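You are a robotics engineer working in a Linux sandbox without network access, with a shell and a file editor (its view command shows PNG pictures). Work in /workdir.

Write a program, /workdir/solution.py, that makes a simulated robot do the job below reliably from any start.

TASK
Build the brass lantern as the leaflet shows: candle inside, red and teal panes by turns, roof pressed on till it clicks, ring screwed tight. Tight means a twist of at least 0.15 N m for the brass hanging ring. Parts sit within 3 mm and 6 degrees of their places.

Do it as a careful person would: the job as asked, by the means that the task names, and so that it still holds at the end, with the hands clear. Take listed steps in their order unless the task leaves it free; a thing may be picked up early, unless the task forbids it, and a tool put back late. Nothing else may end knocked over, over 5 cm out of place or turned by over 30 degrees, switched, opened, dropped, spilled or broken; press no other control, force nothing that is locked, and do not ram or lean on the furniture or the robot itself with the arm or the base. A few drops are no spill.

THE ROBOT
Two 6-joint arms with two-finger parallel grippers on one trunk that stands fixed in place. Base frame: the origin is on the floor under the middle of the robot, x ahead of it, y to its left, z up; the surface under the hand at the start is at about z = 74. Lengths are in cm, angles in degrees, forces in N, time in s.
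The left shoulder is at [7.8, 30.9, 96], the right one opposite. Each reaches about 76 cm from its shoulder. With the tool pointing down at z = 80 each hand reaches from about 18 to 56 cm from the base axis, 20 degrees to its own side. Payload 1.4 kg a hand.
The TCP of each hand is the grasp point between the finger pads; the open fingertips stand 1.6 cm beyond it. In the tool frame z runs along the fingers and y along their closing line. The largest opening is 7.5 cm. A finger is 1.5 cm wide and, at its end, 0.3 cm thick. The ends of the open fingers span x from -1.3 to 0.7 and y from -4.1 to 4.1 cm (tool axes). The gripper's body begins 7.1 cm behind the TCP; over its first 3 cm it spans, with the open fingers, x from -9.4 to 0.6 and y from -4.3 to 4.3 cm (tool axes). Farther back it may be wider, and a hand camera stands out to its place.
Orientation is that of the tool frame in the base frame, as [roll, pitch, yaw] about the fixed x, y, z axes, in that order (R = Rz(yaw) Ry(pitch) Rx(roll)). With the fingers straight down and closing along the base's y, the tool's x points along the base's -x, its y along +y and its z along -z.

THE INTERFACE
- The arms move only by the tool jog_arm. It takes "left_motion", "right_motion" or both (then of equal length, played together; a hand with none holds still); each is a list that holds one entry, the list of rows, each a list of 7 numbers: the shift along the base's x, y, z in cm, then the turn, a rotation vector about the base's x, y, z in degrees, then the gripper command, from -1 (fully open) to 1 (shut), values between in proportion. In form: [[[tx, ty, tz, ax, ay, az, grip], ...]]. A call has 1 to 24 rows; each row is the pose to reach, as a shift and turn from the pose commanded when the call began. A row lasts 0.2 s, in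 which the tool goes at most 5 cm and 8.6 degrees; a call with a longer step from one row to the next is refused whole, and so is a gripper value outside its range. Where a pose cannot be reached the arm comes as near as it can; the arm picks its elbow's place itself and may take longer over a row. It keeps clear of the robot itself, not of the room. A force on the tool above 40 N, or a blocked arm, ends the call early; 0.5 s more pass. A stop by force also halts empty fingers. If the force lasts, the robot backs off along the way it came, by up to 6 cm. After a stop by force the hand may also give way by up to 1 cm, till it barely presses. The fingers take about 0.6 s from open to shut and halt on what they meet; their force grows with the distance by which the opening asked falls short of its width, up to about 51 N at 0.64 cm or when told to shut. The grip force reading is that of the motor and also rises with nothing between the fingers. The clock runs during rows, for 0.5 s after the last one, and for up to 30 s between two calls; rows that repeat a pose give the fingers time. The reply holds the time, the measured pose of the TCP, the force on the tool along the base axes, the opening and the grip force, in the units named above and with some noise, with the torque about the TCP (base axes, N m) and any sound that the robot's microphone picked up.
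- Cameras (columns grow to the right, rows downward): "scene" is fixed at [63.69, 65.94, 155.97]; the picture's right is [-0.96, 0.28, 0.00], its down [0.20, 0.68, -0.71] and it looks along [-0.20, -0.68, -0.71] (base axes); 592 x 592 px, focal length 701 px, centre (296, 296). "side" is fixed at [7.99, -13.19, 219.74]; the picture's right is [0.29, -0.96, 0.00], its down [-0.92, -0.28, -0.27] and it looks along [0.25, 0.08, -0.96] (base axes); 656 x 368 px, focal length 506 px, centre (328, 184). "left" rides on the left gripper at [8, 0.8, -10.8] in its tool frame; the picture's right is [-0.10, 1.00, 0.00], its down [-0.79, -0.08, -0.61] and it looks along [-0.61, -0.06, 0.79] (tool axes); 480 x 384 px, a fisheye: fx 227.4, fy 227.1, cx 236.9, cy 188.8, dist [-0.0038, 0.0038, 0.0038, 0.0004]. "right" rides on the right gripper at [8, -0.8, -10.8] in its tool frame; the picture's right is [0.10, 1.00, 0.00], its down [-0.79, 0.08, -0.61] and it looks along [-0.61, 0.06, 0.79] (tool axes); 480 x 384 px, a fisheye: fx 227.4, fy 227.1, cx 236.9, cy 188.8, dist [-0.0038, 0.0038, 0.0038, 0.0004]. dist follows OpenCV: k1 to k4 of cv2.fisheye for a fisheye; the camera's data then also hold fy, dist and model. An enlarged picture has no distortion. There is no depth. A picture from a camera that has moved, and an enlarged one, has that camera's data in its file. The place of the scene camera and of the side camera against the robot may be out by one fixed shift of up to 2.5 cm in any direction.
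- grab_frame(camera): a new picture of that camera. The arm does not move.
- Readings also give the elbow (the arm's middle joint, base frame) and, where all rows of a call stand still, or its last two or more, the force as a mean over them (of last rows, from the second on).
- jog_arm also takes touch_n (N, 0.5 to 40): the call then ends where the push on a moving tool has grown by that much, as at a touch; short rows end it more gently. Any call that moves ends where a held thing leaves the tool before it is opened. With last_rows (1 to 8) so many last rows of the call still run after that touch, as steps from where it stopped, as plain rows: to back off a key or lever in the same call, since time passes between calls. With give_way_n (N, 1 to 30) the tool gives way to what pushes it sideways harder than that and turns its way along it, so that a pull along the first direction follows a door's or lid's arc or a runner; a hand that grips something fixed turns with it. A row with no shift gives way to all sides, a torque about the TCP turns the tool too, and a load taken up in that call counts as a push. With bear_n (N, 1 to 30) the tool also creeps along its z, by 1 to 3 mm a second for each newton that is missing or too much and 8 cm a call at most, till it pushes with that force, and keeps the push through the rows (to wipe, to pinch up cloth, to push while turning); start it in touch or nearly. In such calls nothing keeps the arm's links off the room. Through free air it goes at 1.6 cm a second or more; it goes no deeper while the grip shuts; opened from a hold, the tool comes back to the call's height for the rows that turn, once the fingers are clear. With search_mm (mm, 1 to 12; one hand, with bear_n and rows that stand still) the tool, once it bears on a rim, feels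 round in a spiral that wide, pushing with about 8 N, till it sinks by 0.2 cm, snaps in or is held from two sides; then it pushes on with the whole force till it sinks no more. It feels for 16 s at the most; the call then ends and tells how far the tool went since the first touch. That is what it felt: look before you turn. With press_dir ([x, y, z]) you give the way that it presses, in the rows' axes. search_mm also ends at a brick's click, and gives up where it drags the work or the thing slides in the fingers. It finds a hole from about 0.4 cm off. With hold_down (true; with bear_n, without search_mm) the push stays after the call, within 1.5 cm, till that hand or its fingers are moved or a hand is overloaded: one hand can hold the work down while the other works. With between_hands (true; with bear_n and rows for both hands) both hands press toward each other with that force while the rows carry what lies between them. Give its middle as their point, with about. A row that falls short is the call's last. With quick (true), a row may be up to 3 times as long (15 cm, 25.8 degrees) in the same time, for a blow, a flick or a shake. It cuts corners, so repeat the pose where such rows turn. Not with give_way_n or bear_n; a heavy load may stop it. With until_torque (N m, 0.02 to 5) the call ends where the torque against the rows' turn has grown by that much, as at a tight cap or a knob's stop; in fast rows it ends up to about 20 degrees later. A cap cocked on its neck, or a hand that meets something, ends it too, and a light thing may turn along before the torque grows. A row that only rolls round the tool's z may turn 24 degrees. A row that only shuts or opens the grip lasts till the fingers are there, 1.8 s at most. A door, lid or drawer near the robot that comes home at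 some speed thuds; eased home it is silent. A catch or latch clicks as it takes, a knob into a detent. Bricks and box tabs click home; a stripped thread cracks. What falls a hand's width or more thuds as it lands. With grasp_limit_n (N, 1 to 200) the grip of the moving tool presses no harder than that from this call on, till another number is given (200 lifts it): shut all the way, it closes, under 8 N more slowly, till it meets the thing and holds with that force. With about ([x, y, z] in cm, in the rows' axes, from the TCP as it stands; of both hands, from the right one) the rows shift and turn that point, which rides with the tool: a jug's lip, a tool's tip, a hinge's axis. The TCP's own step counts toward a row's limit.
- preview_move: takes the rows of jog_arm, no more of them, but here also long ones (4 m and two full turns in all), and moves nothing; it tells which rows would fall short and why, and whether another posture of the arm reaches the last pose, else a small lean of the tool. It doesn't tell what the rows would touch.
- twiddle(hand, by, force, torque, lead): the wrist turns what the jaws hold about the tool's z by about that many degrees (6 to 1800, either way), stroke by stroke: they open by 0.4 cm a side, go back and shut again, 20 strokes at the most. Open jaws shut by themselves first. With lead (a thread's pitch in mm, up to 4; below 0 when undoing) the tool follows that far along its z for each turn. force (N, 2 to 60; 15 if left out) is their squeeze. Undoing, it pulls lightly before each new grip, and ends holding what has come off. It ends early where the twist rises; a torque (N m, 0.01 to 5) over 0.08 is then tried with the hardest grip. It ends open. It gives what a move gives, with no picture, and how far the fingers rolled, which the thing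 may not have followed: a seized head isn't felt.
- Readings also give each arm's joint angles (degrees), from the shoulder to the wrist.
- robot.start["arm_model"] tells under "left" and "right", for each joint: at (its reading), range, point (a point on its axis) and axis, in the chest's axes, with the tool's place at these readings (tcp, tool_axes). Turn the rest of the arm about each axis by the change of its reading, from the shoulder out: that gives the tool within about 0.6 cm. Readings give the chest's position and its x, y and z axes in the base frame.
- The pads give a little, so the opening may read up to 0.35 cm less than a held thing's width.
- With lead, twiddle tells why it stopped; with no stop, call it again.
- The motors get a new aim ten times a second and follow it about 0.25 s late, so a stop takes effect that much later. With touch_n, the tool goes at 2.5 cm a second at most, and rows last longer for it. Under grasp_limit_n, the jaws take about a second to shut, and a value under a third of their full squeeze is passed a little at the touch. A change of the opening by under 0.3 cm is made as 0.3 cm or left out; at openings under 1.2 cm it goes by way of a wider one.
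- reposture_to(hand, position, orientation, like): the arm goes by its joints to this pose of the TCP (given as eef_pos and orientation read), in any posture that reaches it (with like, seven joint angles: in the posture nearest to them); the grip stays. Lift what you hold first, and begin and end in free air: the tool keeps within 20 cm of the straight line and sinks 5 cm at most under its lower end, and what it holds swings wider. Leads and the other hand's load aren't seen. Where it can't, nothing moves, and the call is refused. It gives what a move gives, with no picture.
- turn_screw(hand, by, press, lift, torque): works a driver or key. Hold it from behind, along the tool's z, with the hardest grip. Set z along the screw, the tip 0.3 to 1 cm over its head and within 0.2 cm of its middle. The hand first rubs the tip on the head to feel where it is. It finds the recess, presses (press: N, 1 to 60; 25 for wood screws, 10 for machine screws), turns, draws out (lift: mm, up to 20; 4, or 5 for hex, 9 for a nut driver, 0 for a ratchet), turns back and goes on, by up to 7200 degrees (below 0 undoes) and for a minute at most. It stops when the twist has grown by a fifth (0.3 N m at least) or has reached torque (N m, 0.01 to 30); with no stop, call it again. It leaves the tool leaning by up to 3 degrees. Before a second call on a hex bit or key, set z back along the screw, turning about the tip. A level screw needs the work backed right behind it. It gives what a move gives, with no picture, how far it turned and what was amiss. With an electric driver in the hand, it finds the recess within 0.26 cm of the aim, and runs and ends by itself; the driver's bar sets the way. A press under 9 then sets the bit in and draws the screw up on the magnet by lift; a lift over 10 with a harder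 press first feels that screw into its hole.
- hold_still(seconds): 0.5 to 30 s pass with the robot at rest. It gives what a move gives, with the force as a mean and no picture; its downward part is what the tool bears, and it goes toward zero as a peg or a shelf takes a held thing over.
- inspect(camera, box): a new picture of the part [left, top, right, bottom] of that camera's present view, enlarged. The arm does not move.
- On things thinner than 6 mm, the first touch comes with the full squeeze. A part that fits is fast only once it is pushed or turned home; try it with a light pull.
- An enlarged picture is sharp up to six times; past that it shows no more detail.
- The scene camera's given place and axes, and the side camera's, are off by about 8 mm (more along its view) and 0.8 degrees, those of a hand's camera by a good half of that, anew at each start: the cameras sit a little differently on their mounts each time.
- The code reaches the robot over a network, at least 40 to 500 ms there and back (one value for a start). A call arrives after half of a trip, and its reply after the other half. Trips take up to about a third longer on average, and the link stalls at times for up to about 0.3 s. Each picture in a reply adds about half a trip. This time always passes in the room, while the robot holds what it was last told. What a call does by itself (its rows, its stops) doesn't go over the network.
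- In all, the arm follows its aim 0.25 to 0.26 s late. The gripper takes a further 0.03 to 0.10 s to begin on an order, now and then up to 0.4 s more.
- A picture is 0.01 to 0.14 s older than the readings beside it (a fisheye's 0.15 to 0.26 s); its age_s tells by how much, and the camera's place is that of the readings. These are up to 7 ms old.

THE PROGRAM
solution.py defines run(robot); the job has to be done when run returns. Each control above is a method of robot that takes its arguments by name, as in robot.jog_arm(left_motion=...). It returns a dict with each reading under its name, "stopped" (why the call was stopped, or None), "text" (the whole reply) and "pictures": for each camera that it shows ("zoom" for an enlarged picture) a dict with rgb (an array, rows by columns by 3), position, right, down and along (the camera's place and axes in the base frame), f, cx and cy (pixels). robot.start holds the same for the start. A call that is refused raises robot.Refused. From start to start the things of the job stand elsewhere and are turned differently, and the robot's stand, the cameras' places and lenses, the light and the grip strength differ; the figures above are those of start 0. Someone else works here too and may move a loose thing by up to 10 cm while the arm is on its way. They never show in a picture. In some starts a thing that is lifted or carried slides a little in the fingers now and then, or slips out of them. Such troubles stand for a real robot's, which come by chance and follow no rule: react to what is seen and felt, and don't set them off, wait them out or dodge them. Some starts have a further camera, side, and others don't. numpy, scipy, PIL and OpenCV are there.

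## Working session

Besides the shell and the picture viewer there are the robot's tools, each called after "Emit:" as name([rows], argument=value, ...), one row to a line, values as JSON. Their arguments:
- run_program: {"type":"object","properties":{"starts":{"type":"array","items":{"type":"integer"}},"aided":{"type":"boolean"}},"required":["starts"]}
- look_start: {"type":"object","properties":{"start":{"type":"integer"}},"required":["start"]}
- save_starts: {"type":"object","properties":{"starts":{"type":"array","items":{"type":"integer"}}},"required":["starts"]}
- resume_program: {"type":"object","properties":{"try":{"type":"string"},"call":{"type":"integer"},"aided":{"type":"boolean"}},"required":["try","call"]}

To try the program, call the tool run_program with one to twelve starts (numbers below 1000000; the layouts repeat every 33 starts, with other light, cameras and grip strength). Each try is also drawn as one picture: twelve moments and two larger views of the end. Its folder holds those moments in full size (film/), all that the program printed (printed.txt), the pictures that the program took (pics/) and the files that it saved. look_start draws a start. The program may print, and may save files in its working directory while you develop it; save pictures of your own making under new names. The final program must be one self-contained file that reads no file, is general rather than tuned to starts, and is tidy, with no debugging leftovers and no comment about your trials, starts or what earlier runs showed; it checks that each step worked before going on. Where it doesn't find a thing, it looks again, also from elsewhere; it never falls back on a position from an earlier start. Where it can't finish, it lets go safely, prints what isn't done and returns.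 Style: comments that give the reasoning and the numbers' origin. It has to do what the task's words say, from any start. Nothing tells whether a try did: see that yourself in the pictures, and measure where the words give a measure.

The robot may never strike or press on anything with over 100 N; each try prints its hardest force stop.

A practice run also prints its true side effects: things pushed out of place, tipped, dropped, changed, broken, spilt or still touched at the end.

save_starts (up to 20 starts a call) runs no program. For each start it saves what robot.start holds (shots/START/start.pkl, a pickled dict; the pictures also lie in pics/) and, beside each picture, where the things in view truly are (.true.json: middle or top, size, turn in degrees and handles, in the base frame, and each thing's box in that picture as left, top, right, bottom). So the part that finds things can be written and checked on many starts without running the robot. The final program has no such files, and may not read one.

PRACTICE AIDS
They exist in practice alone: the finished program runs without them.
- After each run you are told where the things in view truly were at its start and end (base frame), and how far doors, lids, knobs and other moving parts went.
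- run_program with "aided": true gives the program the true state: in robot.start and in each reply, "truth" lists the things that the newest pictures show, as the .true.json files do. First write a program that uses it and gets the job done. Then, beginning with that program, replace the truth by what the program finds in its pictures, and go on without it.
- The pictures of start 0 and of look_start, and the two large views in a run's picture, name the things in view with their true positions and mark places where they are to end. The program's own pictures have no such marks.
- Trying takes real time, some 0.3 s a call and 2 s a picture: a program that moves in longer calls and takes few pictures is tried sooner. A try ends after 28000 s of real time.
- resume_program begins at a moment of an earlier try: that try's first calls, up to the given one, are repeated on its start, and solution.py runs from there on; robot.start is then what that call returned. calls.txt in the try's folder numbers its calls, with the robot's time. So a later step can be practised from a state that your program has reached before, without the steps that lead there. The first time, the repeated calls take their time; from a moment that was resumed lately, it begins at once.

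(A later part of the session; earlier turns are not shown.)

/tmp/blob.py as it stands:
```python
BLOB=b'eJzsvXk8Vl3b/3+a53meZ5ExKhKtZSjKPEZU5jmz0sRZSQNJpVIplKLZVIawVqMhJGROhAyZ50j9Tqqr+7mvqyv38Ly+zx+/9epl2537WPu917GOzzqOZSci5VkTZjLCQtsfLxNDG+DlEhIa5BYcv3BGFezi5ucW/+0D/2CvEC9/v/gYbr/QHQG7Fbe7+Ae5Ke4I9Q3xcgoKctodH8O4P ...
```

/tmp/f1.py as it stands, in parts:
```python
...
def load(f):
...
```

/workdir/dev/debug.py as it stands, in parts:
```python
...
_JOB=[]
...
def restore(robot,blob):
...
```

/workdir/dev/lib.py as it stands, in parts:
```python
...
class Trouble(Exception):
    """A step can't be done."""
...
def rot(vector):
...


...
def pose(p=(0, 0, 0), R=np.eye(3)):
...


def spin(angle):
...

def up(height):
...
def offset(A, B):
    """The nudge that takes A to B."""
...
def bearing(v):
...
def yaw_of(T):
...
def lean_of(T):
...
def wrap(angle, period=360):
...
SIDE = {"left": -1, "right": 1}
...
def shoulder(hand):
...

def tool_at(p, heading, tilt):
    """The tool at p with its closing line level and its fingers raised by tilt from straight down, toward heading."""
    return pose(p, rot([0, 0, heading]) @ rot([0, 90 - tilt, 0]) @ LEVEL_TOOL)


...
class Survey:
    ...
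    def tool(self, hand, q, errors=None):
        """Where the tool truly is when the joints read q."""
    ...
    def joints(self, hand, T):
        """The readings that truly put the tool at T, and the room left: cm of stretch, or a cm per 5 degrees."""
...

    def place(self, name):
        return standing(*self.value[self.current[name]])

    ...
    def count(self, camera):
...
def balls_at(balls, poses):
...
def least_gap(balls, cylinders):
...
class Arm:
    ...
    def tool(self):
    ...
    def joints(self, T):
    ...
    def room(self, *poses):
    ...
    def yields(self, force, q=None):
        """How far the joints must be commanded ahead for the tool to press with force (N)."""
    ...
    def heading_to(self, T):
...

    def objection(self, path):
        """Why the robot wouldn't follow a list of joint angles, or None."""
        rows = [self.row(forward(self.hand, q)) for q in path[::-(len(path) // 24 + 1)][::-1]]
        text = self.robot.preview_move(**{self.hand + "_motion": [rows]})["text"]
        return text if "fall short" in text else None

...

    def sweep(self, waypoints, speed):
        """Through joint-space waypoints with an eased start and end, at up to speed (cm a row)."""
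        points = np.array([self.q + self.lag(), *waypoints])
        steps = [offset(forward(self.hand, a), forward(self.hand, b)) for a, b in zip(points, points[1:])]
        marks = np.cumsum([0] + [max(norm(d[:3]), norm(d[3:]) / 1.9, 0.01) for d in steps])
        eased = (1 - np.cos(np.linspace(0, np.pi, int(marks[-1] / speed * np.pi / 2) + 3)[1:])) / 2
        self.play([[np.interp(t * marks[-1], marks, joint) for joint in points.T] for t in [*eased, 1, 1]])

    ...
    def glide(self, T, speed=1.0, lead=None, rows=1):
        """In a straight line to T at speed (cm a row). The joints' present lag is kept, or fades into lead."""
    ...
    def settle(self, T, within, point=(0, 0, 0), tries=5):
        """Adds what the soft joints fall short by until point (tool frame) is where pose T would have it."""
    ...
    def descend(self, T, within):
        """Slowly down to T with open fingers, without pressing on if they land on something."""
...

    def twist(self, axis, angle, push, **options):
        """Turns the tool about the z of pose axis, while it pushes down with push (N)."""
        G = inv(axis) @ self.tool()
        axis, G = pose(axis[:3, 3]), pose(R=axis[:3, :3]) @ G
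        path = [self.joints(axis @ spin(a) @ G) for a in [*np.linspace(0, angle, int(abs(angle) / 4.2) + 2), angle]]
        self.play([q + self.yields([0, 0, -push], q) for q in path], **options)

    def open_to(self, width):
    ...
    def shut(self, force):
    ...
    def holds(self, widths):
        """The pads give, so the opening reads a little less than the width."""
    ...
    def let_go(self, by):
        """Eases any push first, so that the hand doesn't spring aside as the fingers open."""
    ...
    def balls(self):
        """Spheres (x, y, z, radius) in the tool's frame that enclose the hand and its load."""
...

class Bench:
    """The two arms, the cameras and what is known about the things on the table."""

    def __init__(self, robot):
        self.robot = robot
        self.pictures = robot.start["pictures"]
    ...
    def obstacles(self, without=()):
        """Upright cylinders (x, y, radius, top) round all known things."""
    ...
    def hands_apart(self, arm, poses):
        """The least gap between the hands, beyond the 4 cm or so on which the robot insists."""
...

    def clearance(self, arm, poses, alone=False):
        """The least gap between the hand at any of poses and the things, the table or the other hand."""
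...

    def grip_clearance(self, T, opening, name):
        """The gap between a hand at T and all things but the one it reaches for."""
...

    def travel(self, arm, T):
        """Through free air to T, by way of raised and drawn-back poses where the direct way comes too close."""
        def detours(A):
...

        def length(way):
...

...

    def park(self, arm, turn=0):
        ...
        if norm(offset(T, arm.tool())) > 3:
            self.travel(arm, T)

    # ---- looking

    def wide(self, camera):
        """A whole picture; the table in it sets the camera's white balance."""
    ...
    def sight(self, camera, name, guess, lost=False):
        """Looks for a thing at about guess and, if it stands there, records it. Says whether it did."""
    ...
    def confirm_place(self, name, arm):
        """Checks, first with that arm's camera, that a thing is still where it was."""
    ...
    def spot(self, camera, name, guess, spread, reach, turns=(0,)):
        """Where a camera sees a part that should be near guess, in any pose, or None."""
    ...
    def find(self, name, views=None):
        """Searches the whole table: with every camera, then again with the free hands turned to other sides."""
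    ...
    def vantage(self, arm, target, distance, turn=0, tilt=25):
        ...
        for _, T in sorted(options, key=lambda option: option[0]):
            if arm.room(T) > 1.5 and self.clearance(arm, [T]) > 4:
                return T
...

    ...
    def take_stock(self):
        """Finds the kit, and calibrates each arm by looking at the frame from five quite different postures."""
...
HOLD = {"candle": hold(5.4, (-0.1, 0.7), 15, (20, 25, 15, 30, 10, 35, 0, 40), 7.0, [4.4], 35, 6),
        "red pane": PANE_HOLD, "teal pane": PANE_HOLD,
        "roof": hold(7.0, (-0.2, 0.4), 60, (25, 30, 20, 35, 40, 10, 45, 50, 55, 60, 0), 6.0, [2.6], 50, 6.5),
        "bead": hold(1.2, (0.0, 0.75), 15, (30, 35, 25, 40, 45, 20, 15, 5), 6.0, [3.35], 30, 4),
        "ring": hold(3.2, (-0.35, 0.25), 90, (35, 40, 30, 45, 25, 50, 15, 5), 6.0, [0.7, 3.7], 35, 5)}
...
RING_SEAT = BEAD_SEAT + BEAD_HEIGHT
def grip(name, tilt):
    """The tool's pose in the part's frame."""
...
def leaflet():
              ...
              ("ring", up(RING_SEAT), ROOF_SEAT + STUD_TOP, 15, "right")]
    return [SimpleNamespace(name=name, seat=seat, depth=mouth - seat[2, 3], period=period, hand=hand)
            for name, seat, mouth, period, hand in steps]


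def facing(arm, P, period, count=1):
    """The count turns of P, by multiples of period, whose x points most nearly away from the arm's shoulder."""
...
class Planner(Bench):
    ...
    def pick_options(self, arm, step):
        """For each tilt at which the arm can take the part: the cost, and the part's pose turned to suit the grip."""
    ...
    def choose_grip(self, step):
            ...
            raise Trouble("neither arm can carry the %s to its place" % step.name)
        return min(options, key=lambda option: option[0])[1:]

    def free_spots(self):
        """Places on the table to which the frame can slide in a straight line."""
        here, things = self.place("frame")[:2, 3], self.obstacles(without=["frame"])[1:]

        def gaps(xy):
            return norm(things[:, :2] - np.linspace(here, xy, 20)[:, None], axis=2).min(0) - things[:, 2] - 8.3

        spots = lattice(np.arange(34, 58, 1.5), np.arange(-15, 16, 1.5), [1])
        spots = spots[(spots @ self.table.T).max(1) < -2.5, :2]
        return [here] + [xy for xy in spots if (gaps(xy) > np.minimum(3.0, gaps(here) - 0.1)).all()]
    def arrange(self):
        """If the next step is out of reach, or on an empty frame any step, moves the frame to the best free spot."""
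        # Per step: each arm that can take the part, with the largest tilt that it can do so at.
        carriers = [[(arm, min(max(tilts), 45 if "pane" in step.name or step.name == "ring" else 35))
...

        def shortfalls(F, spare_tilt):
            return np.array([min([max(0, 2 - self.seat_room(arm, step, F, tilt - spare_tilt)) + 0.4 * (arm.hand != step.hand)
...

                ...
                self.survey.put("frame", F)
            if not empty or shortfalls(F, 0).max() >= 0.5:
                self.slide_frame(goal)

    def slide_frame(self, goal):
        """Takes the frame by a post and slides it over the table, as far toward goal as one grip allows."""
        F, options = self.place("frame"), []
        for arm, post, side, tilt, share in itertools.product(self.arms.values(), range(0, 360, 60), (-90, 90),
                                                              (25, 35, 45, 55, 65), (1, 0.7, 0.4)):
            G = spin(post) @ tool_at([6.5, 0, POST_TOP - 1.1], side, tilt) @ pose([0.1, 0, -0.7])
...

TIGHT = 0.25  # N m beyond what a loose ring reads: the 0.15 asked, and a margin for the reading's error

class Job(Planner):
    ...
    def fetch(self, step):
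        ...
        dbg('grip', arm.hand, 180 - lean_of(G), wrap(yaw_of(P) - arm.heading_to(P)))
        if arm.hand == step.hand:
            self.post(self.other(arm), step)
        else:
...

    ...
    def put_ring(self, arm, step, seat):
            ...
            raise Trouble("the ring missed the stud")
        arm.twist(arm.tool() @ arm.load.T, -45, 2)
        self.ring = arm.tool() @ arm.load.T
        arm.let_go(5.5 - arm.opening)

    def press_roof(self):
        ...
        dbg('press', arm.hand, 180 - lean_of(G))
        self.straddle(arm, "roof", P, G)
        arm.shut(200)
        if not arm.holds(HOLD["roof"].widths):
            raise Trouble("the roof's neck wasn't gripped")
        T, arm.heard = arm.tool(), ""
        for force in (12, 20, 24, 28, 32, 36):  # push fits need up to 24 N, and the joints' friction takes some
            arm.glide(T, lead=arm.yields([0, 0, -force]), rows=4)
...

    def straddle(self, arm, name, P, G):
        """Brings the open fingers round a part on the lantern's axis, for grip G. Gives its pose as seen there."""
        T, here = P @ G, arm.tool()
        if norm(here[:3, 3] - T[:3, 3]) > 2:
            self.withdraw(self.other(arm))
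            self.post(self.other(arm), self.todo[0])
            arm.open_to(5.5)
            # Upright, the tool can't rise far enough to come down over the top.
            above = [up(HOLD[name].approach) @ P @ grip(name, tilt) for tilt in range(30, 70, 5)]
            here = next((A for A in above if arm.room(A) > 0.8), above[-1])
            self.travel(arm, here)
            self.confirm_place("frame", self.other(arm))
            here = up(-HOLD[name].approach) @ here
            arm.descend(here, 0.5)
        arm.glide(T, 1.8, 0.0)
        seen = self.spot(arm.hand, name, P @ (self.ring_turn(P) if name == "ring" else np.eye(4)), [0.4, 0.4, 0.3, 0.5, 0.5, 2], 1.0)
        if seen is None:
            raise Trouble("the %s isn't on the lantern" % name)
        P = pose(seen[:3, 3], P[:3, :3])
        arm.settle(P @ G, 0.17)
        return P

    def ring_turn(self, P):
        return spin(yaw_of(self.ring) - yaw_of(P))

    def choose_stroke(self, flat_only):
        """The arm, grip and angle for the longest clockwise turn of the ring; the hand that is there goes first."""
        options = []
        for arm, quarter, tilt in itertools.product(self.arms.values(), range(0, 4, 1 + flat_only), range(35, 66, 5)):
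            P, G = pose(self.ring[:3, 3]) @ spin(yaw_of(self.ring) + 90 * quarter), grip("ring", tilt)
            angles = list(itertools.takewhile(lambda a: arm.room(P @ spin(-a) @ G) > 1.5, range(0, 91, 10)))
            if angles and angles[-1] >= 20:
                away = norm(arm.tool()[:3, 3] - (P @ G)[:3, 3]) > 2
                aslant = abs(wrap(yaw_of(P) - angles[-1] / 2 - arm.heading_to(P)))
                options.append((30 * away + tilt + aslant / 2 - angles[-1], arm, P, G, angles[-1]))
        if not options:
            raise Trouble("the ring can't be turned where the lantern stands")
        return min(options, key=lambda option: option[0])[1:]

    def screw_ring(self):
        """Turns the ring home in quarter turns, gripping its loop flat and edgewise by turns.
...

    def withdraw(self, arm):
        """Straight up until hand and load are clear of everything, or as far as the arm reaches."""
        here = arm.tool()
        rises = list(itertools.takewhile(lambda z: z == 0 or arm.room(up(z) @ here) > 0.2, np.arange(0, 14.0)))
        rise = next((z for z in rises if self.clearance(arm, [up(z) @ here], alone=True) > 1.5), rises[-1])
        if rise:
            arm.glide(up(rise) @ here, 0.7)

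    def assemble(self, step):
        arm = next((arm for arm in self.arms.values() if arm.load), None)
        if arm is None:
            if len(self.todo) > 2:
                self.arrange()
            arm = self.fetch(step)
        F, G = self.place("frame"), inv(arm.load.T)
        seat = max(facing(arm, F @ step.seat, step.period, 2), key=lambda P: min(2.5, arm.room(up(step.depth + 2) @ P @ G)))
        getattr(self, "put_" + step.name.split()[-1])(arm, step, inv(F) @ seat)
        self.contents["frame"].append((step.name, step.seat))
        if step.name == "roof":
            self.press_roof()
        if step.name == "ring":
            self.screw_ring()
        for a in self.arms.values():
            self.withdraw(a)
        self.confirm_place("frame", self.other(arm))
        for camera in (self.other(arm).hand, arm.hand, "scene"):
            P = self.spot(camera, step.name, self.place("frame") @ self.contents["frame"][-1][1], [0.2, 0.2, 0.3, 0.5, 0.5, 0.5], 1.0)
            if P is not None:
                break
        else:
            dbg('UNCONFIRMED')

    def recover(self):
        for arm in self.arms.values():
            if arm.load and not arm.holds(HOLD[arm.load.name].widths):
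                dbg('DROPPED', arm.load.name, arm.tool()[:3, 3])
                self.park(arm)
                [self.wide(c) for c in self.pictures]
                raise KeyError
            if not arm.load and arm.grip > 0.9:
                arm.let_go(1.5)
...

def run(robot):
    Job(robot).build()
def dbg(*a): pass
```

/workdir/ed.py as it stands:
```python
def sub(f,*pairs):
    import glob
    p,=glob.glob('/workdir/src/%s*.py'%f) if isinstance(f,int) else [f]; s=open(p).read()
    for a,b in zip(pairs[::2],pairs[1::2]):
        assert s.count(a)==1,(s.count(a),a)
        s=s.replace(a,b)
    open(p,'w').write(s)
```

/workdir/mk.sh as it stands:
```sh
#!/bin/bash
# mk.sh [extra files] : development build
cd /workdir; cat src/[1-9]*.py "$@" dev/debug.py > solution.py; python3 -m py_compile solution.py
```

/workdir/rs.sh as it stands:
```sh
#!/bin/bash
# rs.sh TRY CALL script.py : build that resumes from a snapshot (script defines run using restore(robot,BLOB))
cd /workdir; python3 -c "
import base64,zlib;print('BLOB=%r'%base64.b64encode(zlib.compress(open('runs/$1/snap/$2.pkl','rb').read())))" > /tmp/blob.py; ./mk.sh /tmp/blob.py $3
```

View /tmp/m.png

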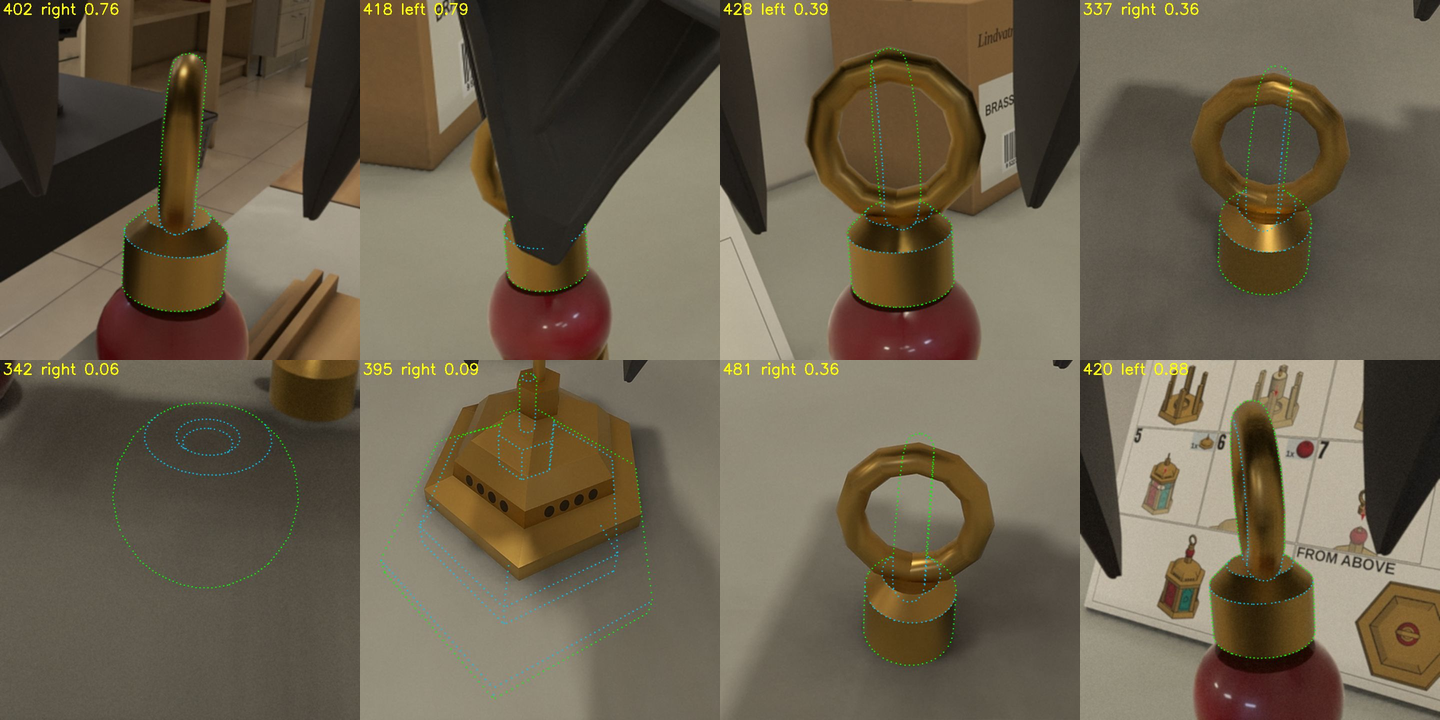

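```bash
cd /workdir && awk -F'[[ ]' '($2>=60 && $2<=135) || ($2>=281 && $2<=362)' runs/014_start0/log.txt | grep -v "locate\|gauge" | cut -c1-200
```

```text
[60 48s]   seen scene ring q 0.9 miss 0.46 [ 42.04 -42.63 102.79] [ 0.24 -0.13 -0.21]
[60 48s] ===== candle
[60 48s] short [ 0.92  4.36  7.85 15.99  6.94 24.24 16.29  0.98  2.91  2.78]
[60 48s] goal [44.5 -7.5] 45.75 [0.   0.   0.08 0.   0.   2.63 2.71 0.   0.   0.  ]
[64 58s]   seen right frame q 0.81 miss 1.81 [ 63.11 -15.65  23.48] [0.11 0.05 0.48]
[67 64s] post right 1.56 [44.5 -7.5] 45.75
[77 81s]   seen right frame q 0.82 miss 3.18 [44.89 -8.05 45.01] [ 0.29 -0.25  0.01]
[79 84s] short [0.   0.   0.   0.   0.   2.07 1.98 0.   0.   0.  ]
[79 84s] goal [44.5 -7.5] 45.75 [0.   0.   0.08 0.   0.   2.64 2.71 0.   0.   0.  ]
[83 91s]   seen left frame q 0.81 miss 0.69 [44.69 -8.18 44.79] [ 0.09 -0.38 -0.21]
[87 98s] post left 1.56 [44.5 -7.5] 45.75
[96 106s]   seen left frame q 0.87 miss 1.43 [44.72 -7.97 45.69] [ 0.22 -0.17 -0.31]
[98 111s] short [0.   0.   0.   0.   0.   1.8  1.92 0.   0.   0.  ]
[98 111s] goal [44.5 -7.5] 45.75 [0.   0.   0.06 0.   0.   2.64 2.71 0.   0.   0.  ]
[101 116s]   seen left frame q 0.82 miss 0.38 [44.7  -8.05 45.6 ] [ 0.2  -0.25 -0.4 ]
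[103 120s] post left 1.56 [44.5 -7.5] 45.75
[112 129s]   seen left frame q 0.87 miss 1.2 [44.7  -7.96 45.78] [ 0.2  -0.26 -0.22]
[114 134s] short [0.   0.   0.   0.   0.   1.76 1.92 0.   0.   0.  ]
[114 134s] goal [44.5 -7.5] 45.75 [0.   0.   0.06 0.   0.   2.64 2.7  0.   0.   0.  ]
[117 139s]   seen left frame q 0.81 miss 0.25 [44.71 -8.04 45.7 ] [ 0.21 -0.34 -0.3 ]
[120 144s] post left 1.56 [44.5 -7.5] 45.75
[129 153s]   seen left frame q 0.88 miss 1.14 [44.72 -7.93 45.78] [ 0.22 -0.23 -0.22]
[131 158s] grip right 20.0 -2.92
[281 351s] ===== teal pane
[281 351s] short [1.54]
[281 351s] goal [44.5 -7.5] 105.75 [0. 0. 0. 0. 0.]
[287 361s]   seen left frame q 0.85 miss 1.96 [44.73 -7.85 45.78] [ 0.23 -0.15 -0.22]
[292 369s] post left 1.56 [44.5 -7.5] 105.75
[302 384s]   seen left frame q 0.86 miss 2.01 [42.53 -7.96 90.65] [ 0.13 -0.26 -0.35]
[304 389s] short [0.]
[304 389s] grip left 40.0 -3.91
[314 404s] shut 5.3 [-0.02 -0.08  0.01 -0.06 -0.1   0.06]
[329 422s]  hover [ 0.03  0.    0.04 -0.08 -0.2  -0.02] room 5.61 lag [-0.01 -0.53 -0.01 -0.39  0.13  0.07]
[330 424s]  lower 0 [ 0.02  0.19  0.44  0.2  -0.3   0.26] [0.7 0.  0.4]
[331 425s]  lower 0 [ 0.08  0.07  0.07  0.18 -0.41  0.19] [-0.6 -0.2  0.2]
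[333 428s]  lower 7.5 [ 0.01 -0.11  7.53  0.1   0.32 -0.01] [ 2.  -1.2  0. ]
[334 430s]  lower 2.55 [-0.07  0.    2.77 -0.05  0.32  0.06] [-0.8 -1.5  0.2]
[338 433s]   seen right frame q 0.77 miss 2.44 [42.58 -7.94 90.73] [ 0.18 -0.24 -0.27]
[339 433s] ===== teal pane
[339 433s] short [4.51]
[339 433s] goal [42.58 -7.94] 103.95 [0. 0. 0. 0.]
[345 445s]   seen left frame q 0.85 miss 1.17 [42.74 -7.71 90.93] [ 0.34 -0.01 -0.07]
[348 450s] post left 1.56 [42.58 -7.94] 103.95
[357 462s]   seen left frame q 0.86 miss 2.13 [ 41.81  -8.23 101.66] [ 0.21 -0.23 -0.34]
[359 466s] short [0.]
[359 466s] grip left 40.0 -12.38
```

```bash
cd /workdir && cp -r src /tmp/src_014 && cat > /tmp/p.py <<'E'
import re,sys
sys.path.insert(0,'/workdir')
from ed import sub
def between(n,a,b,new):
    import glob
    p,=glob.glob('/workdir/src/%d*.py'%n); s=open(p).read()
    i=s.index(a); j=s.index(b,i) if b else len(s)
    open(p,'w').write(s[:i]+new+s[j:])
sub(1,'''def tool_at(p, heading, tilt):''','''def heading_of(T):
    """Of a tool whose closing line is level."""
    return bearing(T[:3, 1]) - 90


def tool_at(p, heading, tilt):''')
sub(5,'''    def objection(self, path):
        """Why the robot wouldn't follow a list of joint angles, or None."""''','''    def can_follow(self, path):
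        """Whether the robot would let the arm through a list of joint angles."""''',
'''        text = self.robot.preview_move(**{self.hand + "_motion": [rows]})["text"]
        return text if "fall short" in text else None''','''        return "fall short" not in self.robot.preview_move(**{self.hand + "_motion": [rows]})["text"]''',
'''    def sweep(self, waypoints, speed):
        """Through joint-space waypoints with an eased start and end, at up to speed (cm a row)."""
''','''    def sweep(self, waypoints):
        """Through joint-space waypoints with an eased start and end."""
        speed = 3.0 if self.load else 4.0  # cm a row at the most
''',
'''    def twist(self, axis, angle, push, **options):
        """Turns the tool about the z of pose axis, while it pushes down with push (N)."""
        G = inv(axis) @ self.tool()
        axis, G = pose(axis[:3, 3]), pose(R=axis[:3, :3]) @ G
        path = [self.joints(axis @ spin(a) @ G) for a in [*np.linspace(0, angle, int(abs(angle) / 4.2) + 2), angle]]
''','''    def twist(self, point, angle, push, **options):
        """Turns the tool about the vertical through point, while it pushes down with push (N)."""
        angles = [*np.linspace(0, angle, int(abs(angle) / 4.2) + 2), angle]
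        path = [self.joints(pose(point) @ spin(a) @ pose(-point) @ self.tool()) for a in angles]
''')
between(6,'    def clearance(self','    def grip_clearance','''    def clearance(self, arm, poses):
        """The least gap between the hand, at any of poses, and the things or the table."""
        return least_gap(balls_at(arm.balls(), poses), self.obstacles())

''')
between(6,'    def travel(self','    # ---- looking','''    def withdraw(self, arm):
        """Straight up until hand and load are clear of everything, or as far as the arm reaches."""
        here = arm.tool()
        rises = list(itertools.takewhile(lambda z: z == 0 or arm.room(up(z) @ here) > 0.2, range(14)))
        rise = next((z for z in rises if self.clearance(arm, [up(z) @ here]) > 1.5), rises[-1])
        if rise:
            arm.glide(up(rise) @ here, 0.7)

    def reach(self, arm, T):
        """Goes to T, by way of raised and drawn-back poses where the direct way is tight. Says whether it could."""
        def detours(A):
            back = rot([0, 0, arm.heading_to(A)])[:, 0]
            poses = [pose([0, 0, z] - r * back) @ A for r in (0, 7, 15) for z in (0, 5, 11, 18, 26) if r or z]
            return [[]] + [[arm.joints(V)] for V in poses if arm.room(V) > 0.6]

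        def length(way):
            return np.abs(np.diff([arm.q, *way], axis=0)[:, :4]).max(1).sum()

        self.withdraw(arm)
        wanted = min(3.0, self.clearance(arm, [arm.tool(), T]) - 0.15)
        apart = min(2.0, self.hands_apart(arm, [arm.tool()]) - 0.3)
        if self.hands_apart(arm, [T]) < apart:
            return False
        ways = [a + b + [arm.joints(T)] for a, b in itertools.product(detours(arm.tool()), detours(T))]
        gaps, previews = {}, 0
        for needed in (wanted, min(1.2, wanted - 0.5), min(0.3, wanted - 1)):
            for i, way in enumerate(sorted(ways, key=length)):
                path = [q for a, b in zip([arm.q, *way], way) for q in np.linspace(a, b, int(max(abs(b - a)) / 3) + 2)]
                if i not in gaps:
                    poses = [self.survey.tool(arm.hand, q) for q in path]
                    gaps[i] = self.clearance(arm, poses) if self.hands_apart(arm, poses) >= apart else -np.inf
                if gaps[i] >= needed and previews < 8:
                    if arm.can_follow(path):
                        arm.sweep(way)
                        return True
                    gaps[i], previews = -np.inf, previews + 1
        return False

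    def travel(self, arm, T):
        """Through free air to T; the other arm makes way if need be."""
        if arm.room(T) < 0:
            raise Trouble("a place is out of the %s arm's reach" % arm.hand)
        other = self.other(arm)
        if not (self.reach(arm, T) or self.reach(other, parking(other.hand, -30)) and self.reach(arm, T)):
            raise Trouble("the %s arm has no clear way" % arm.hand)

    def park(self, arm, turn=0):
        if norm(offset(parking(arm.hand, turn), arm.tool())) > 3:
            self.travel(arm, parking(arm.hand, turn))

''')
sub(6,'''class Bench:''','''def parking(hand, turn):
    """Drawn back and high, where the hand's camera overlooks its side of the table; turn is toward the middle."""
    heading = SIDE[hand] * turn
    return tool_at(shoulder(hand) + rot([0, 0, heading]) @ [25.5, 0, 9], heading, 22)


class Bench:''','''self.clearance(arm, [T]) > 4:''','''min(self.clearance(arm, [T]), self.hands_apart(arm, [T])) > 4:''')

sub(7,'''        return min(options, key=lambda option: option[0])[1:]

    def free_spots''','''        return min(options, key=lambda option: option[0])[1:]

    def carriers(self, step):
        """Each arm that has the step's part or can take it, with the largest tilt of the tool worth counting on."""
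        if step is self.todo[0] and self.loaded():
            return [(self.loaded(), 180 - lean_of(self.loaded().load.T))]
        most = 45 if "pane" in step.name or step.name == "ring" else 35
        tilts = {arm: self.pick_options(arm, step) for arm in self.arms.values()}
        return [(arm, min(max(tilts[arm]), most)) for arm in tilts if tilts[arm]]

    def free_spots''')
between(7,'        # Per step: each arm','        def shortfalls','''        carriers = [self.carriers(step) for step in self.todo]

''')
sub(7,'''            if not empty or shortfalls(F, 0).max() >= 0.5:
                self.slide_frame(goal)''','''            if (np.abs(offset(F, goal)[[0, 1, 5]]) < [1.2, 1.2, 5]).all():
                return
            if not empty or shortfalls(F, 0).max() >= 0.5:
                self.slide_frame(goal)''',
'''        F, options = self.place("frame"), []
        for arm, post, side, tilt, share in itertools.product(self.arms.values(), range(0, 360, 60), (-90, 90),
''','''        F, free, options = self.place("frame"), [arm for arm in self.arms.values() if not arm.load], []
        for arm, post, side, tilt, share in itertools.product(free, range(0, 360, 60), (-90, 90),
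''')
sub(6,'''    def place(self, name):''','''    def loaded(self):
        """The arm that holds a part, or None."""
        return next((arm for arm in self.arms.values() if arm.load), None)

    def place(self, name):''')

sub(8,'''> 3:
            self.travel(arm, T)

    def fetch''','''> 3:
            self.reach(arm, T)

    def fetch''',
'''        if arm.hand == step.hand:
            self.post''','''        if name == "ring":  # it may be gripped across its loop
            P, G = self.place(name), inv(self.place(name)) @ P @ G
        if arm.hand == step.hand:
            self.post''',
'''        arm.twist(arm.tool() @ arm.load.T, -45, 2)
        self.ring = arm.tool() @ arm.load.T
        arm.let_go(5.5 - arm.opening)''','''        arm.twist((arm.tool() @ arm.load.T)[:3, 3], -45, 2)
        self.ring_yaw = yaw_of(arm.tool() @ arm.load.T)
        arm.let_go(6.5 - arm.opening)''',
'''        self.straddle(arm, "roof", P, G)
        arm.shut(200)''','''        self.straddle(arm, "roof", P, G)
        P = self.spot(arm.hand, "roof", P, [0.4, 0.4, 0.3, 0.5, 0.5, 2], 1.0)
        if P is None:
            raise Trouble("the roof isn't on the frame")
        arm.settle(P @ G, 0.17)
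        arm.shut(200)''')
between(8,'    def straddle(self','def run(robot)','''    def straddle(self, arm, name, P, G):
        """Brings the open fingers round a part on the lantern's axis, for grip G in its pose P."""
        if norm(offset(arm.tool(), P @ G)[:3]) > 2:
            self.post(self.other(arm), self.todo[0])
            arm.open_to(6.5)
            # Upright, the tool can't rise far enough to come down over the top.
            rise = up(HOLD[name].approach)
            above = [rise @ facing(arm, P, 15)[0] @ grip(name, tilt) for tilt in range(30, 70, 5)]
            above = next((T for T in above if arm.room(T) > 0.8), above[-1])
            self.travel(arm, above)
            self.confirm_place("frame", self.other(arm))
            arm.descend(inv(rise) @ above, 0.5)
        arm.glide(P @ G, 1.8, 0.0)

    def choose_stroke(self, P):
        """The arm and grip that turn a ring at P farthest, and how far they get to either side of the arm's heading."""
        options = []
        for arm, tilt in itertools.product(self.arms.values(), range(25, 66, 5)):
            ahead, G = pose(P[:3, 3]) @ spin(arm.heading_to(P)), grip("ring", tilt)
            span = max(itertools.takewhile(lambda a: arm.room(ahead @ spin(a) @ G, ahead @ spin(-a) @ G) > 1.2,
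                                           range(0, SPAN + 1, 2)), default=0)
            options.append((span - tilt / 5 - 8 * (norm(offset(arm.tool(), P @ G)[:3]) > 2), arm, G, span))
        return max(options, key=lambda option: option[0])[1:]

    def screw_ring(self):
        """Turns the ring home, half a turn a grip.

        The loop is gripped flat, since an edgewise grip slips before the ring is tight. The wrist manages some 150
        degrees; the fingers turn the ring on by the rest as they shut on it.
        """
        P = self.place("frame") @ up(RING_SEAT + 0.2)
        arm, G, span = self.choose_stroke(P)
        heading, loose = arm.heading_to(P), []  # loose: the torques read while the ring runs freely
        dbg('screw', arm.hand, 180 - lean_of(G), span)
        self.park(self.other(arm), -30)

        def start():
            return min(span, wrap(self.ring_yaw - heading + span - 110, 180) + 110 - span)

        for _ in range(14):  # the thread has three turns
            angle = start()
            self.straddle(arm, "ring", pose(P[:3, 3]) @ spin(heading + angle), G)
            P = self.spot_ring(arm, P)
            if abs(start() - angle) > 12:
                continue
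            arm.settle(pose(P[:3, 3]) @ spin(heading + angle) @ G, 0.17)
            arm.shut(40)
            dbg('stroke', angle, wrap(self.ring_yaw - heading - angle, 180), arm.opening, arm.torque, arm.force)
            if not arm.holds([0.7]):
                raise Trouble("the ring's loop wasn't gripped flat")
            tight = self.stroke(arm, P[:3, 3], heading - span, loose)
            self.ring_yaw = heading_of(arm.tool())
            arm.let_go(6)
            if tight:
                return
        raise Trouble("the ring doesn't get tight")

    def spot_ring(self, arm, P):
        """The pose of the ring near P. If it isn't turned as it was left, all turns are tried."""
        for turns in ((0,), range(0, 180, 15)):
            seen = self.spot(arm.hand, "ring", pose(P[:3, 3]) @ spin(self.ring_yaw), [0.4, 0.4, 0.3, 0.5, 0.5, 5], 1.0, turns)
            if seen is not None:
                self.ring_yaw = yaw_of(seen)
                return seen
        raise Trouble("the ring isn't on the stud")

    def stroke(self, arm, axis, end, loose):
        """Turns the gripped ring clockwise until the tool heads to end or the ring is tight. Says whether it is."""
        for _ in range(6):
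            try:
                arm.twist(axis, min(0, wrap(end - heading_of(arm.tool()))), 1.5, until_torque=0.17)
                loose.append(arm.torque[2])
                dbg(' loose', arm.torque, arm.force)
                if arm.torque[2] < np.median(loose) + 0.1:
                    return False
            except Stopped:
                pass
            # The reading is noisy, so small slow steps decide; a growing push keeps the lantern from turning along.
            T, friction = arm.tool(), max(0.03, np.median(loose or [0.1]))
            for k in range(1, 11):
                arm.glide(pose(axis) @ spin(-1.5 * k) @ pose(-axis) @ T, lead=arm.yields([0, 0, -k]), rows=3)
                dbg(' tighten', k, arm.torque, arm.force, arm.opening, wrap(heading_of(arm.tool()) - heading_of(T)), friction)
                if arm.torque[2] - friction > TIGHT:
                    return True
                if k > 3 and arm.torque[2] - friction < 0.08:
                    break
            if wrap(end - heading_of(arm.tool())) > -5:
                break
        return False

    def insert(self, step):
        if step.name not in ("bead", "ring"):  # under the roof the posts can't be gripped
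            self.arrange()
        arm = self.loaded() or self.fetch(step)
        F, G = self.place("frame"), inv(arm.load.T)

        def ease(seat):
            T = F @ up(step.depth + 2) @ seat @ G
            return min(2.5, arm.room(T)) - abs(wrap(heading_of(T) - arm.heading_to(T))) / 100

        seat = max((step.seat @ spin(a) for a in range(0, 360, step.period)), key=ease)
        getattr(self, "put_" + step.name.split()[-1])(arm, step, seat)
        self.contents["frame"].append((step.name, step.seat))

    def confirm(self, step):
        """Checks that the part sits in its seat now that the hands are off it."""
        for arm in self.arms.values():
            self.withdraw(arm)
        watcher = max(self.arms.values(), key=lambda arm: norm(offset(self.place("frame"), arm.tool())[:2]))
        self.confirm_place("frame", watcher)
        P = self.place("frame") @ step.seat
        if step.name == "ring":
            P = pose(P[:3, 3]) @ spin(self.ring_yaw)
        for camera in (watcher.hand, self.other(watcher).hand, "scene"):
            if self.spot(camera, step.name, P, [0.2, 0.2, 0.3, 0.5, 0.5, 0.5], 1.0) is not None:
                return
        dbg('UNCONFIRMED')

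    def advance(self):
        """Does what is left of the next step."""
        step = self.todo[0]
        if not step.placed:
            self.insert(step)
            step.placed = True
        if not step.fast:
            {"roof": self.press_roof, "ring": self.screw_ring}[step.name]()
            step.fast = True
        self.confirm(step)
        self.todo.pop(0)

    def recover(self):
        for arm in self.arms.values():
            if arm.load and not arm.holds(HOLD[arm.load.name].widths):
                dbg('DROPPED', arm.load.name, arm.tool()[:3, 3])
                self.park(arm)
                [self.wide(c) for c in self.pictures]
                raise KeyError
            if not arm.load and arm.grip > 0.9:
                arm.let_go(1.5)
            self.withdraw(arm)
        for arm in self.arms.values():
            self.park(arm)
        for name in list(self.survey.current):
            if not any(self.sight(camera, name, self.place(name)) for camera in self.pictures):
                self.find(name)

    def build(self):
        self.take_stock()
        troubles = 0
        while self.todo:
            dbg('=====', self.todo[0].name)
            try:
                if troubles:
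                    self.recover()
                self.advance()
                troubles = 0
            except Trouble as trouble:
                dbg('TROUBLE', trouble)
                print(trouble)
                troubles += 1
                if troubles > 3:
                    raise
        for arm in self.arms.values():
            self.park(arm)
        print("done")


''')
sub(8,"TIGHT = 0.25","SPAN = 78\nTIGHT = 0.25")
sub(7,'''period=period, hand=hand)
''','''period=period, hand=hand,
                            placed=False, fast=name not in ("roof", "ring"))
''')
E
python3 /tmp/p.py && cat >> ed.py <<'E'
def between(n,a,b,new):
    import glob
    p,=glob.glob('/workdir/src/%d*.py'%n); s=open(p).read()
    assert s.count(a)==1,(s.count(a),a)
    i=s.index(a); j=s.index(b,i) if b else len(s)
    open(p,'w').write(s[:i]+new+s[j:])
E
grep -n "alone\|objection" src/*.py; ./mk.sh; nproc; ls runs/014_start0 | head -20
```

```text
src/8_job.py:90:        for _ in range(2):  # the joints' friction alone can hold it up by half a centimetre
2
calls.txt
dump
film
film.png
fit
log.txt
pics
printed.txt
rec.pkl
snap
solution.py
```

```bash
cd /workdir && cat > dev/r1.py <<'E'
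def run(robot):
    j=restore(robot,BLOB)
    for s in j.todo:
        if not hasattr(s,'placed'): s.placed=False; s.fast=s.name not in('roof','ring')
    j.take_stock=lambda:None
    _JOB.clear()
    j.build()
E
./rs.sh 014_start1 332 dev/r1.py
```

```text
(no output)
```

Emit:
resume_program(try="014_start1", call=332, aided=true)

```text
start 1: the program ran to its end; ended at 696 s after 144 calls; force stops 0; side effects: none; picture: runs/015_start1/film.png
truly, at the start (base frame, cm): brass lantern frame middle [57.8, 2.2, 79.6], turned 155.0 degrees; short battery candle middle [32.0, -11.8, 78.3], turned 126.0 degrees; red glass pane middle [41.8, 43.2, 79.4], turned -121.0 degrees; teal glass pane middle [50.4, 38.0, 79.4], turned -121.0 degrees; red glass pane middle [37.7, 36.3, 79.4], turned -121.0 degrees; teal glass pane middle [46.3, 31.2, 79.4], turned -121.0 degrees; red glass pane middle [33.6, 29.5, 79.4], turned -121.0 degrees; teal glass pane middle [42.2, 24.3, 79.4], turned -121.0 degrees; red glass bead middle [42.9, -23.4, 75.2], turned 32.0 degrees; brass lantern roof middle [61.5, -21.4, 79.3], turned -180.0 degrees; brass hanging ring middle [32.2, -28.2, 76.6], turned -166.0 degrees; pane rack middle [42.0, 33.7, 75.1], turned -121.0 degrees
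truly, at the end (base frame, cm): brass lantern frame middle [47.5, -0.5, 79.6], turned 3.0 degrees; short battery candle middle [47.5, -0.5, 80.1], turned -52.0 degrees; red glass pane middle [42.3, 2.2, 80.4], turned 63.0 degrees; teal glass pane middle [42.5, -3.6, 80.4], turned 123.0 degrees; red glass pane middle [52.4, 2.6, 80.4], turned 123.0 degrees; teal glass pane middle [47.2, 5.3, 80.4], turned 3.0 degrees; red glass pane middle [47.7, -6.4, 80.4], turned 3.0 degrees; teal glass pane middle [52.7, -3.2, 80.4], turned 63.0 degrees; red glass bead middle [47.5, -0.5, 93.3], turned -98.0 degrees; brass lantern roof middle [47.5, -0.5, 89.9], turned 63.0 degrees; brass hanging ring middle [47.5, -0.5, 97.1], turned 120.0 degrees; pane rack middle [42.0, 33.8, 75.1], turned -121.0 degrees
the ring's loop wasn't gripped flat
the frame isn't where it was
done
```

```bash
cd /workdir; cut -c1-200 runs/015_start1/log.txt | grep -v gauge
```

```text
[0 0s] ===== ring
[0 0s] grip right 35.0 -80.23
[4 436s]    locate right ring 0.89 1.0 [-0.13 -0.19 -0.07  0.32  0.22  0.28]
[7 442s] shut 3.58 [-0.03 -0.04  0.04  0.13 -0.21  0.03]
[9 444s]    locate right ring 0.9 0.95 [-0.    0.08  0.   -0.49  0.37 -0.39]
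[13 454s]    locate right ring 0.9 0.95 [-0.02  0.03 -0.02 -0.15 -0.12  0.41]
[14 454s]    locate left ring 0.69 0.72 [-0.19  0.15 -0.17 -0.12  0.19 -0.21]
[14 454s]    locate left frame 0.79 0.08 [-0.   -0.21 -0.25 -0.14 -0.23 -0.5 ]
[15 454s]    locate right ring 0.91 0.95 [-0.02  0.01  0.01  0.09 -0.05 -0.04]
[15 454s]    locate right frame 0.68 0.16 [ 0.2   0.07  0.01 -0.05 -0.3   0.32]
[16 457s]  hover [ 0.01  0.    0.05  0.16 -0.21  0.22] room 5.1 lag [ 0.15 -0.31  0.61 -0.92  0.06  0.23]
[17 459s]  lower -0.2 [-0.05 -0.1   0.41 -0.84  0.19 -0.35] [ 0.5 -0.2  3.1]
[18 459s]    locate right ring 0.89 0.95 [-0.01  0.08 -0.03  0.64 -0.33 -0.07]
[19 459s]    locate left ring 0.69 0.71 [-0.15  0.09 -0.15 -0.05  0.04 -0.07]
[19 459s]    locate left frame 0.8 0.09 [ 0.18  0.01 -0.08 -0.05 -0.26  0.15]
[20 459s]    locate right ring 0.9 0.95 [ 0.    0.   -0.    0.12 -0.01  0.04]
[20 459s]    locate right frame 0.7 0.14 [ 0.14  0.05  0.02 -0.06 -0.2   0.43]
[20 459s]  rest [ 0.03 -0.03  0.35] 0.34
[23 466s] screw right 60.0 70
[28 476s]    locate right ring 0.86 1.0 [ 0.01 -0.11  0.21 -0.1  -0.33 -0.2 ]
[30 480s] stroke 65.03 -0.2 0.6 [ 0.03 -0.24 -0.07] [-0.1 -0.4  0.5]
[32 489s]  loose [-0.11 -0.05  0.01] [-0.9 -1.9 -0.1]
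[36 496s]    locate right ring 0.81 0.94 [-0.19 -0.3  -0.58 -0.61  0.38 -0.64]
[39 501s] stroke 70 39.74 0.6 [-0.12  0.1  -0.02] [3.3 0.6 0. ]
[41 510s]  loose [-0.31  0.1   0.02] [ 1.3 -1.4  0.8]
[45 517s]    locate right ring 0.82 1.0 [ 0.06  0.13  0.34  0.03  0.53 -0.35]
[49 523s] stroke 70 40.44 0.6 [ 0.09 -0.16 -0.03] [1.5 0.5 1.1]
[51 533s]  loose [-0.26  0.13  0.05] [ 1.4 -0.6  0.8]
[55 540s]    locate right ring 0.8 1.0 [ 0.03  0.05 -0.06 -0.13  0.22 -0.43]
[59 546s] stroke 70 40.21 0.59 [ 0.14 -0.24 -0.02] [0.8 0.2 1.3]
[61 554s]  loose [-0.21  0.07  0.03] [-0.1 -1.9  0.8]
[65 561s]    locate right ring 0.81 0.96 [-0.03 -0.19 -0.26 -0.41  0.52 -0.59]
[69 567s] stroke 70 39.87 0.59 [ 0.02 -0.05 -0.03] [-0.5  0.5  0.1]
[71 576s]  loose [-0.29  0.05  0.02] [ 1.2 -0.9  1.1]
[75 584s]    locate right ring 0.82 0.93 [-0.06  0.04 -0.03 -0.38  0.47 -0.42]
[78 589s] stroke 70 40.03 0.6 [ 0.03 -0.13 -0.03] [ 0.8  0.4 -0.1]
[80 598s]  loose [-0.4  -0.12  0.02] [ 0.2  0.4 -0.4]
[84 605s]    locate right ring 0.82 0.9 [ 0.05  0.07 -0.02 -0.3   0.43 -0.18]
[86 609s] stroke 70 40.55 1.29 [0.04 0.04 0.43] [-1.4 -0.7  0.1]
[86 609s] TROUBLE the ring's loop wasn't gripped flat
[86 609s] ===== ring
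[95 622s]   seen scene frame q 0.86 miss 3.9 [45.14 -0.71 48.99] [-0.26  0.19 -0.01]
[96 622s]   seen scene rack q 0.83 miss 1.88 [ 41.53  33.69 -30.99] [-0.47 -0.11  0.01]
[96 622s] screw left 50.0 72
[104 637s]   seen right frame q 0.8 miss 2.69 [45.13 -0.76 49.01] [-0.27  0.14  0.01]
[107 641s]    locate left ring 0.52 1.0 [ 0.27 -0.1   0.09 -0.36 -0.52  9.43]
[108 641s]    locate left ring 0.84 1.0 [  0.29  -0.09   0.05  -0.07   0.5  142.42]
[110 644s]    locate left ring 0.77 1.0 [ 0.06 -0.14 -0.13  0.24 -0.02  0.06]
[112 648s] stroke -32.3 0.06 0.6 [-0.23 -0.18  0.13] [-3.3  1.   0. ]
[113 651s]  loose [-0.09 -0.12  0.32] [-5.2  0.1  0.4]
[117 658s]    locate left ring 0.83 0.99 [-0.39  0.34  0.17 -0.33 -0.18  1.19]
[121 664s] stroke 72 38.29 0.86 [-0.13 -0.07  0.37] [-3.2  4.2 -0.6]
[123 670s] !! jog_arm ['stopped in row 2 (left hand): the torque grew by the amount asked; the commanded pose is now the measured one']
[124 672s]  tighten 1 [-0.07 -0.29  0.38] [-1.4  0.6 -0.1] 0.63 -0.24 0.32
[125 673s]  tighten 2 [-0.24 -0.35  0.39] [-2.2  1.7  0.2] 0.62 -1.75 0.32
[126 675s]  tighten 3 [-0.04 -0.16  0.5 ] [-1.2  1.   2.4] 0.63 -2.42 0.32
[127 676s]  tighten 4 [-0.18 -0.25  0.5 ] [-2.6  0.8  2.6] 0.63 -4.11 0.32
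[128 677s]  tighten 5 [ 0.04 -0.16  0.52] [ 0.1 -0.1  4.2] 0.65 -5.57 0.32
[129 679s]  tighten 6 [-0.05 -0.17  0.71] [ 2.1 -1.3  5.9] 0.66 -6.66 0.32
[133 684s]   FALSE sight right frame
[134 684s]   FALSE sight left frame
[135 684s]   seen scene frame q 0.8 miss 3.3 [47.22 -0.36 62.62] [-0.28  0.14 -0.38]
[135 684s] TROUBLE the frame isn't where it was
[135 684s] ===== ring
[140 694s]   seen scene frame q 0.81 miss 2.67 [47.22 -0.36 62.62] [-0.28  0.14 -0.38]
[141 694s]   seen scene rack q 0.83 miss 2.14 [ 41.49  33.69 -30.98] [-0.51 -0.11  0.02]
[142 694s]   seen left frame q 0.84 miss 3.85 [47.14 -0.13 62.67] [-0.36  0.37 -0.33]
[143 694s]    locate left ring 0.51 0.85 [ 0.36  0.14 -0.42  0.61  0.69  1.11]
[144 694s]    locate right ring 0.87 0.98 [ 0.44 -0.31 -0.26 -0.28 -0.13  2.39]
[144 694s] real 533.09 cpu 11.99
```

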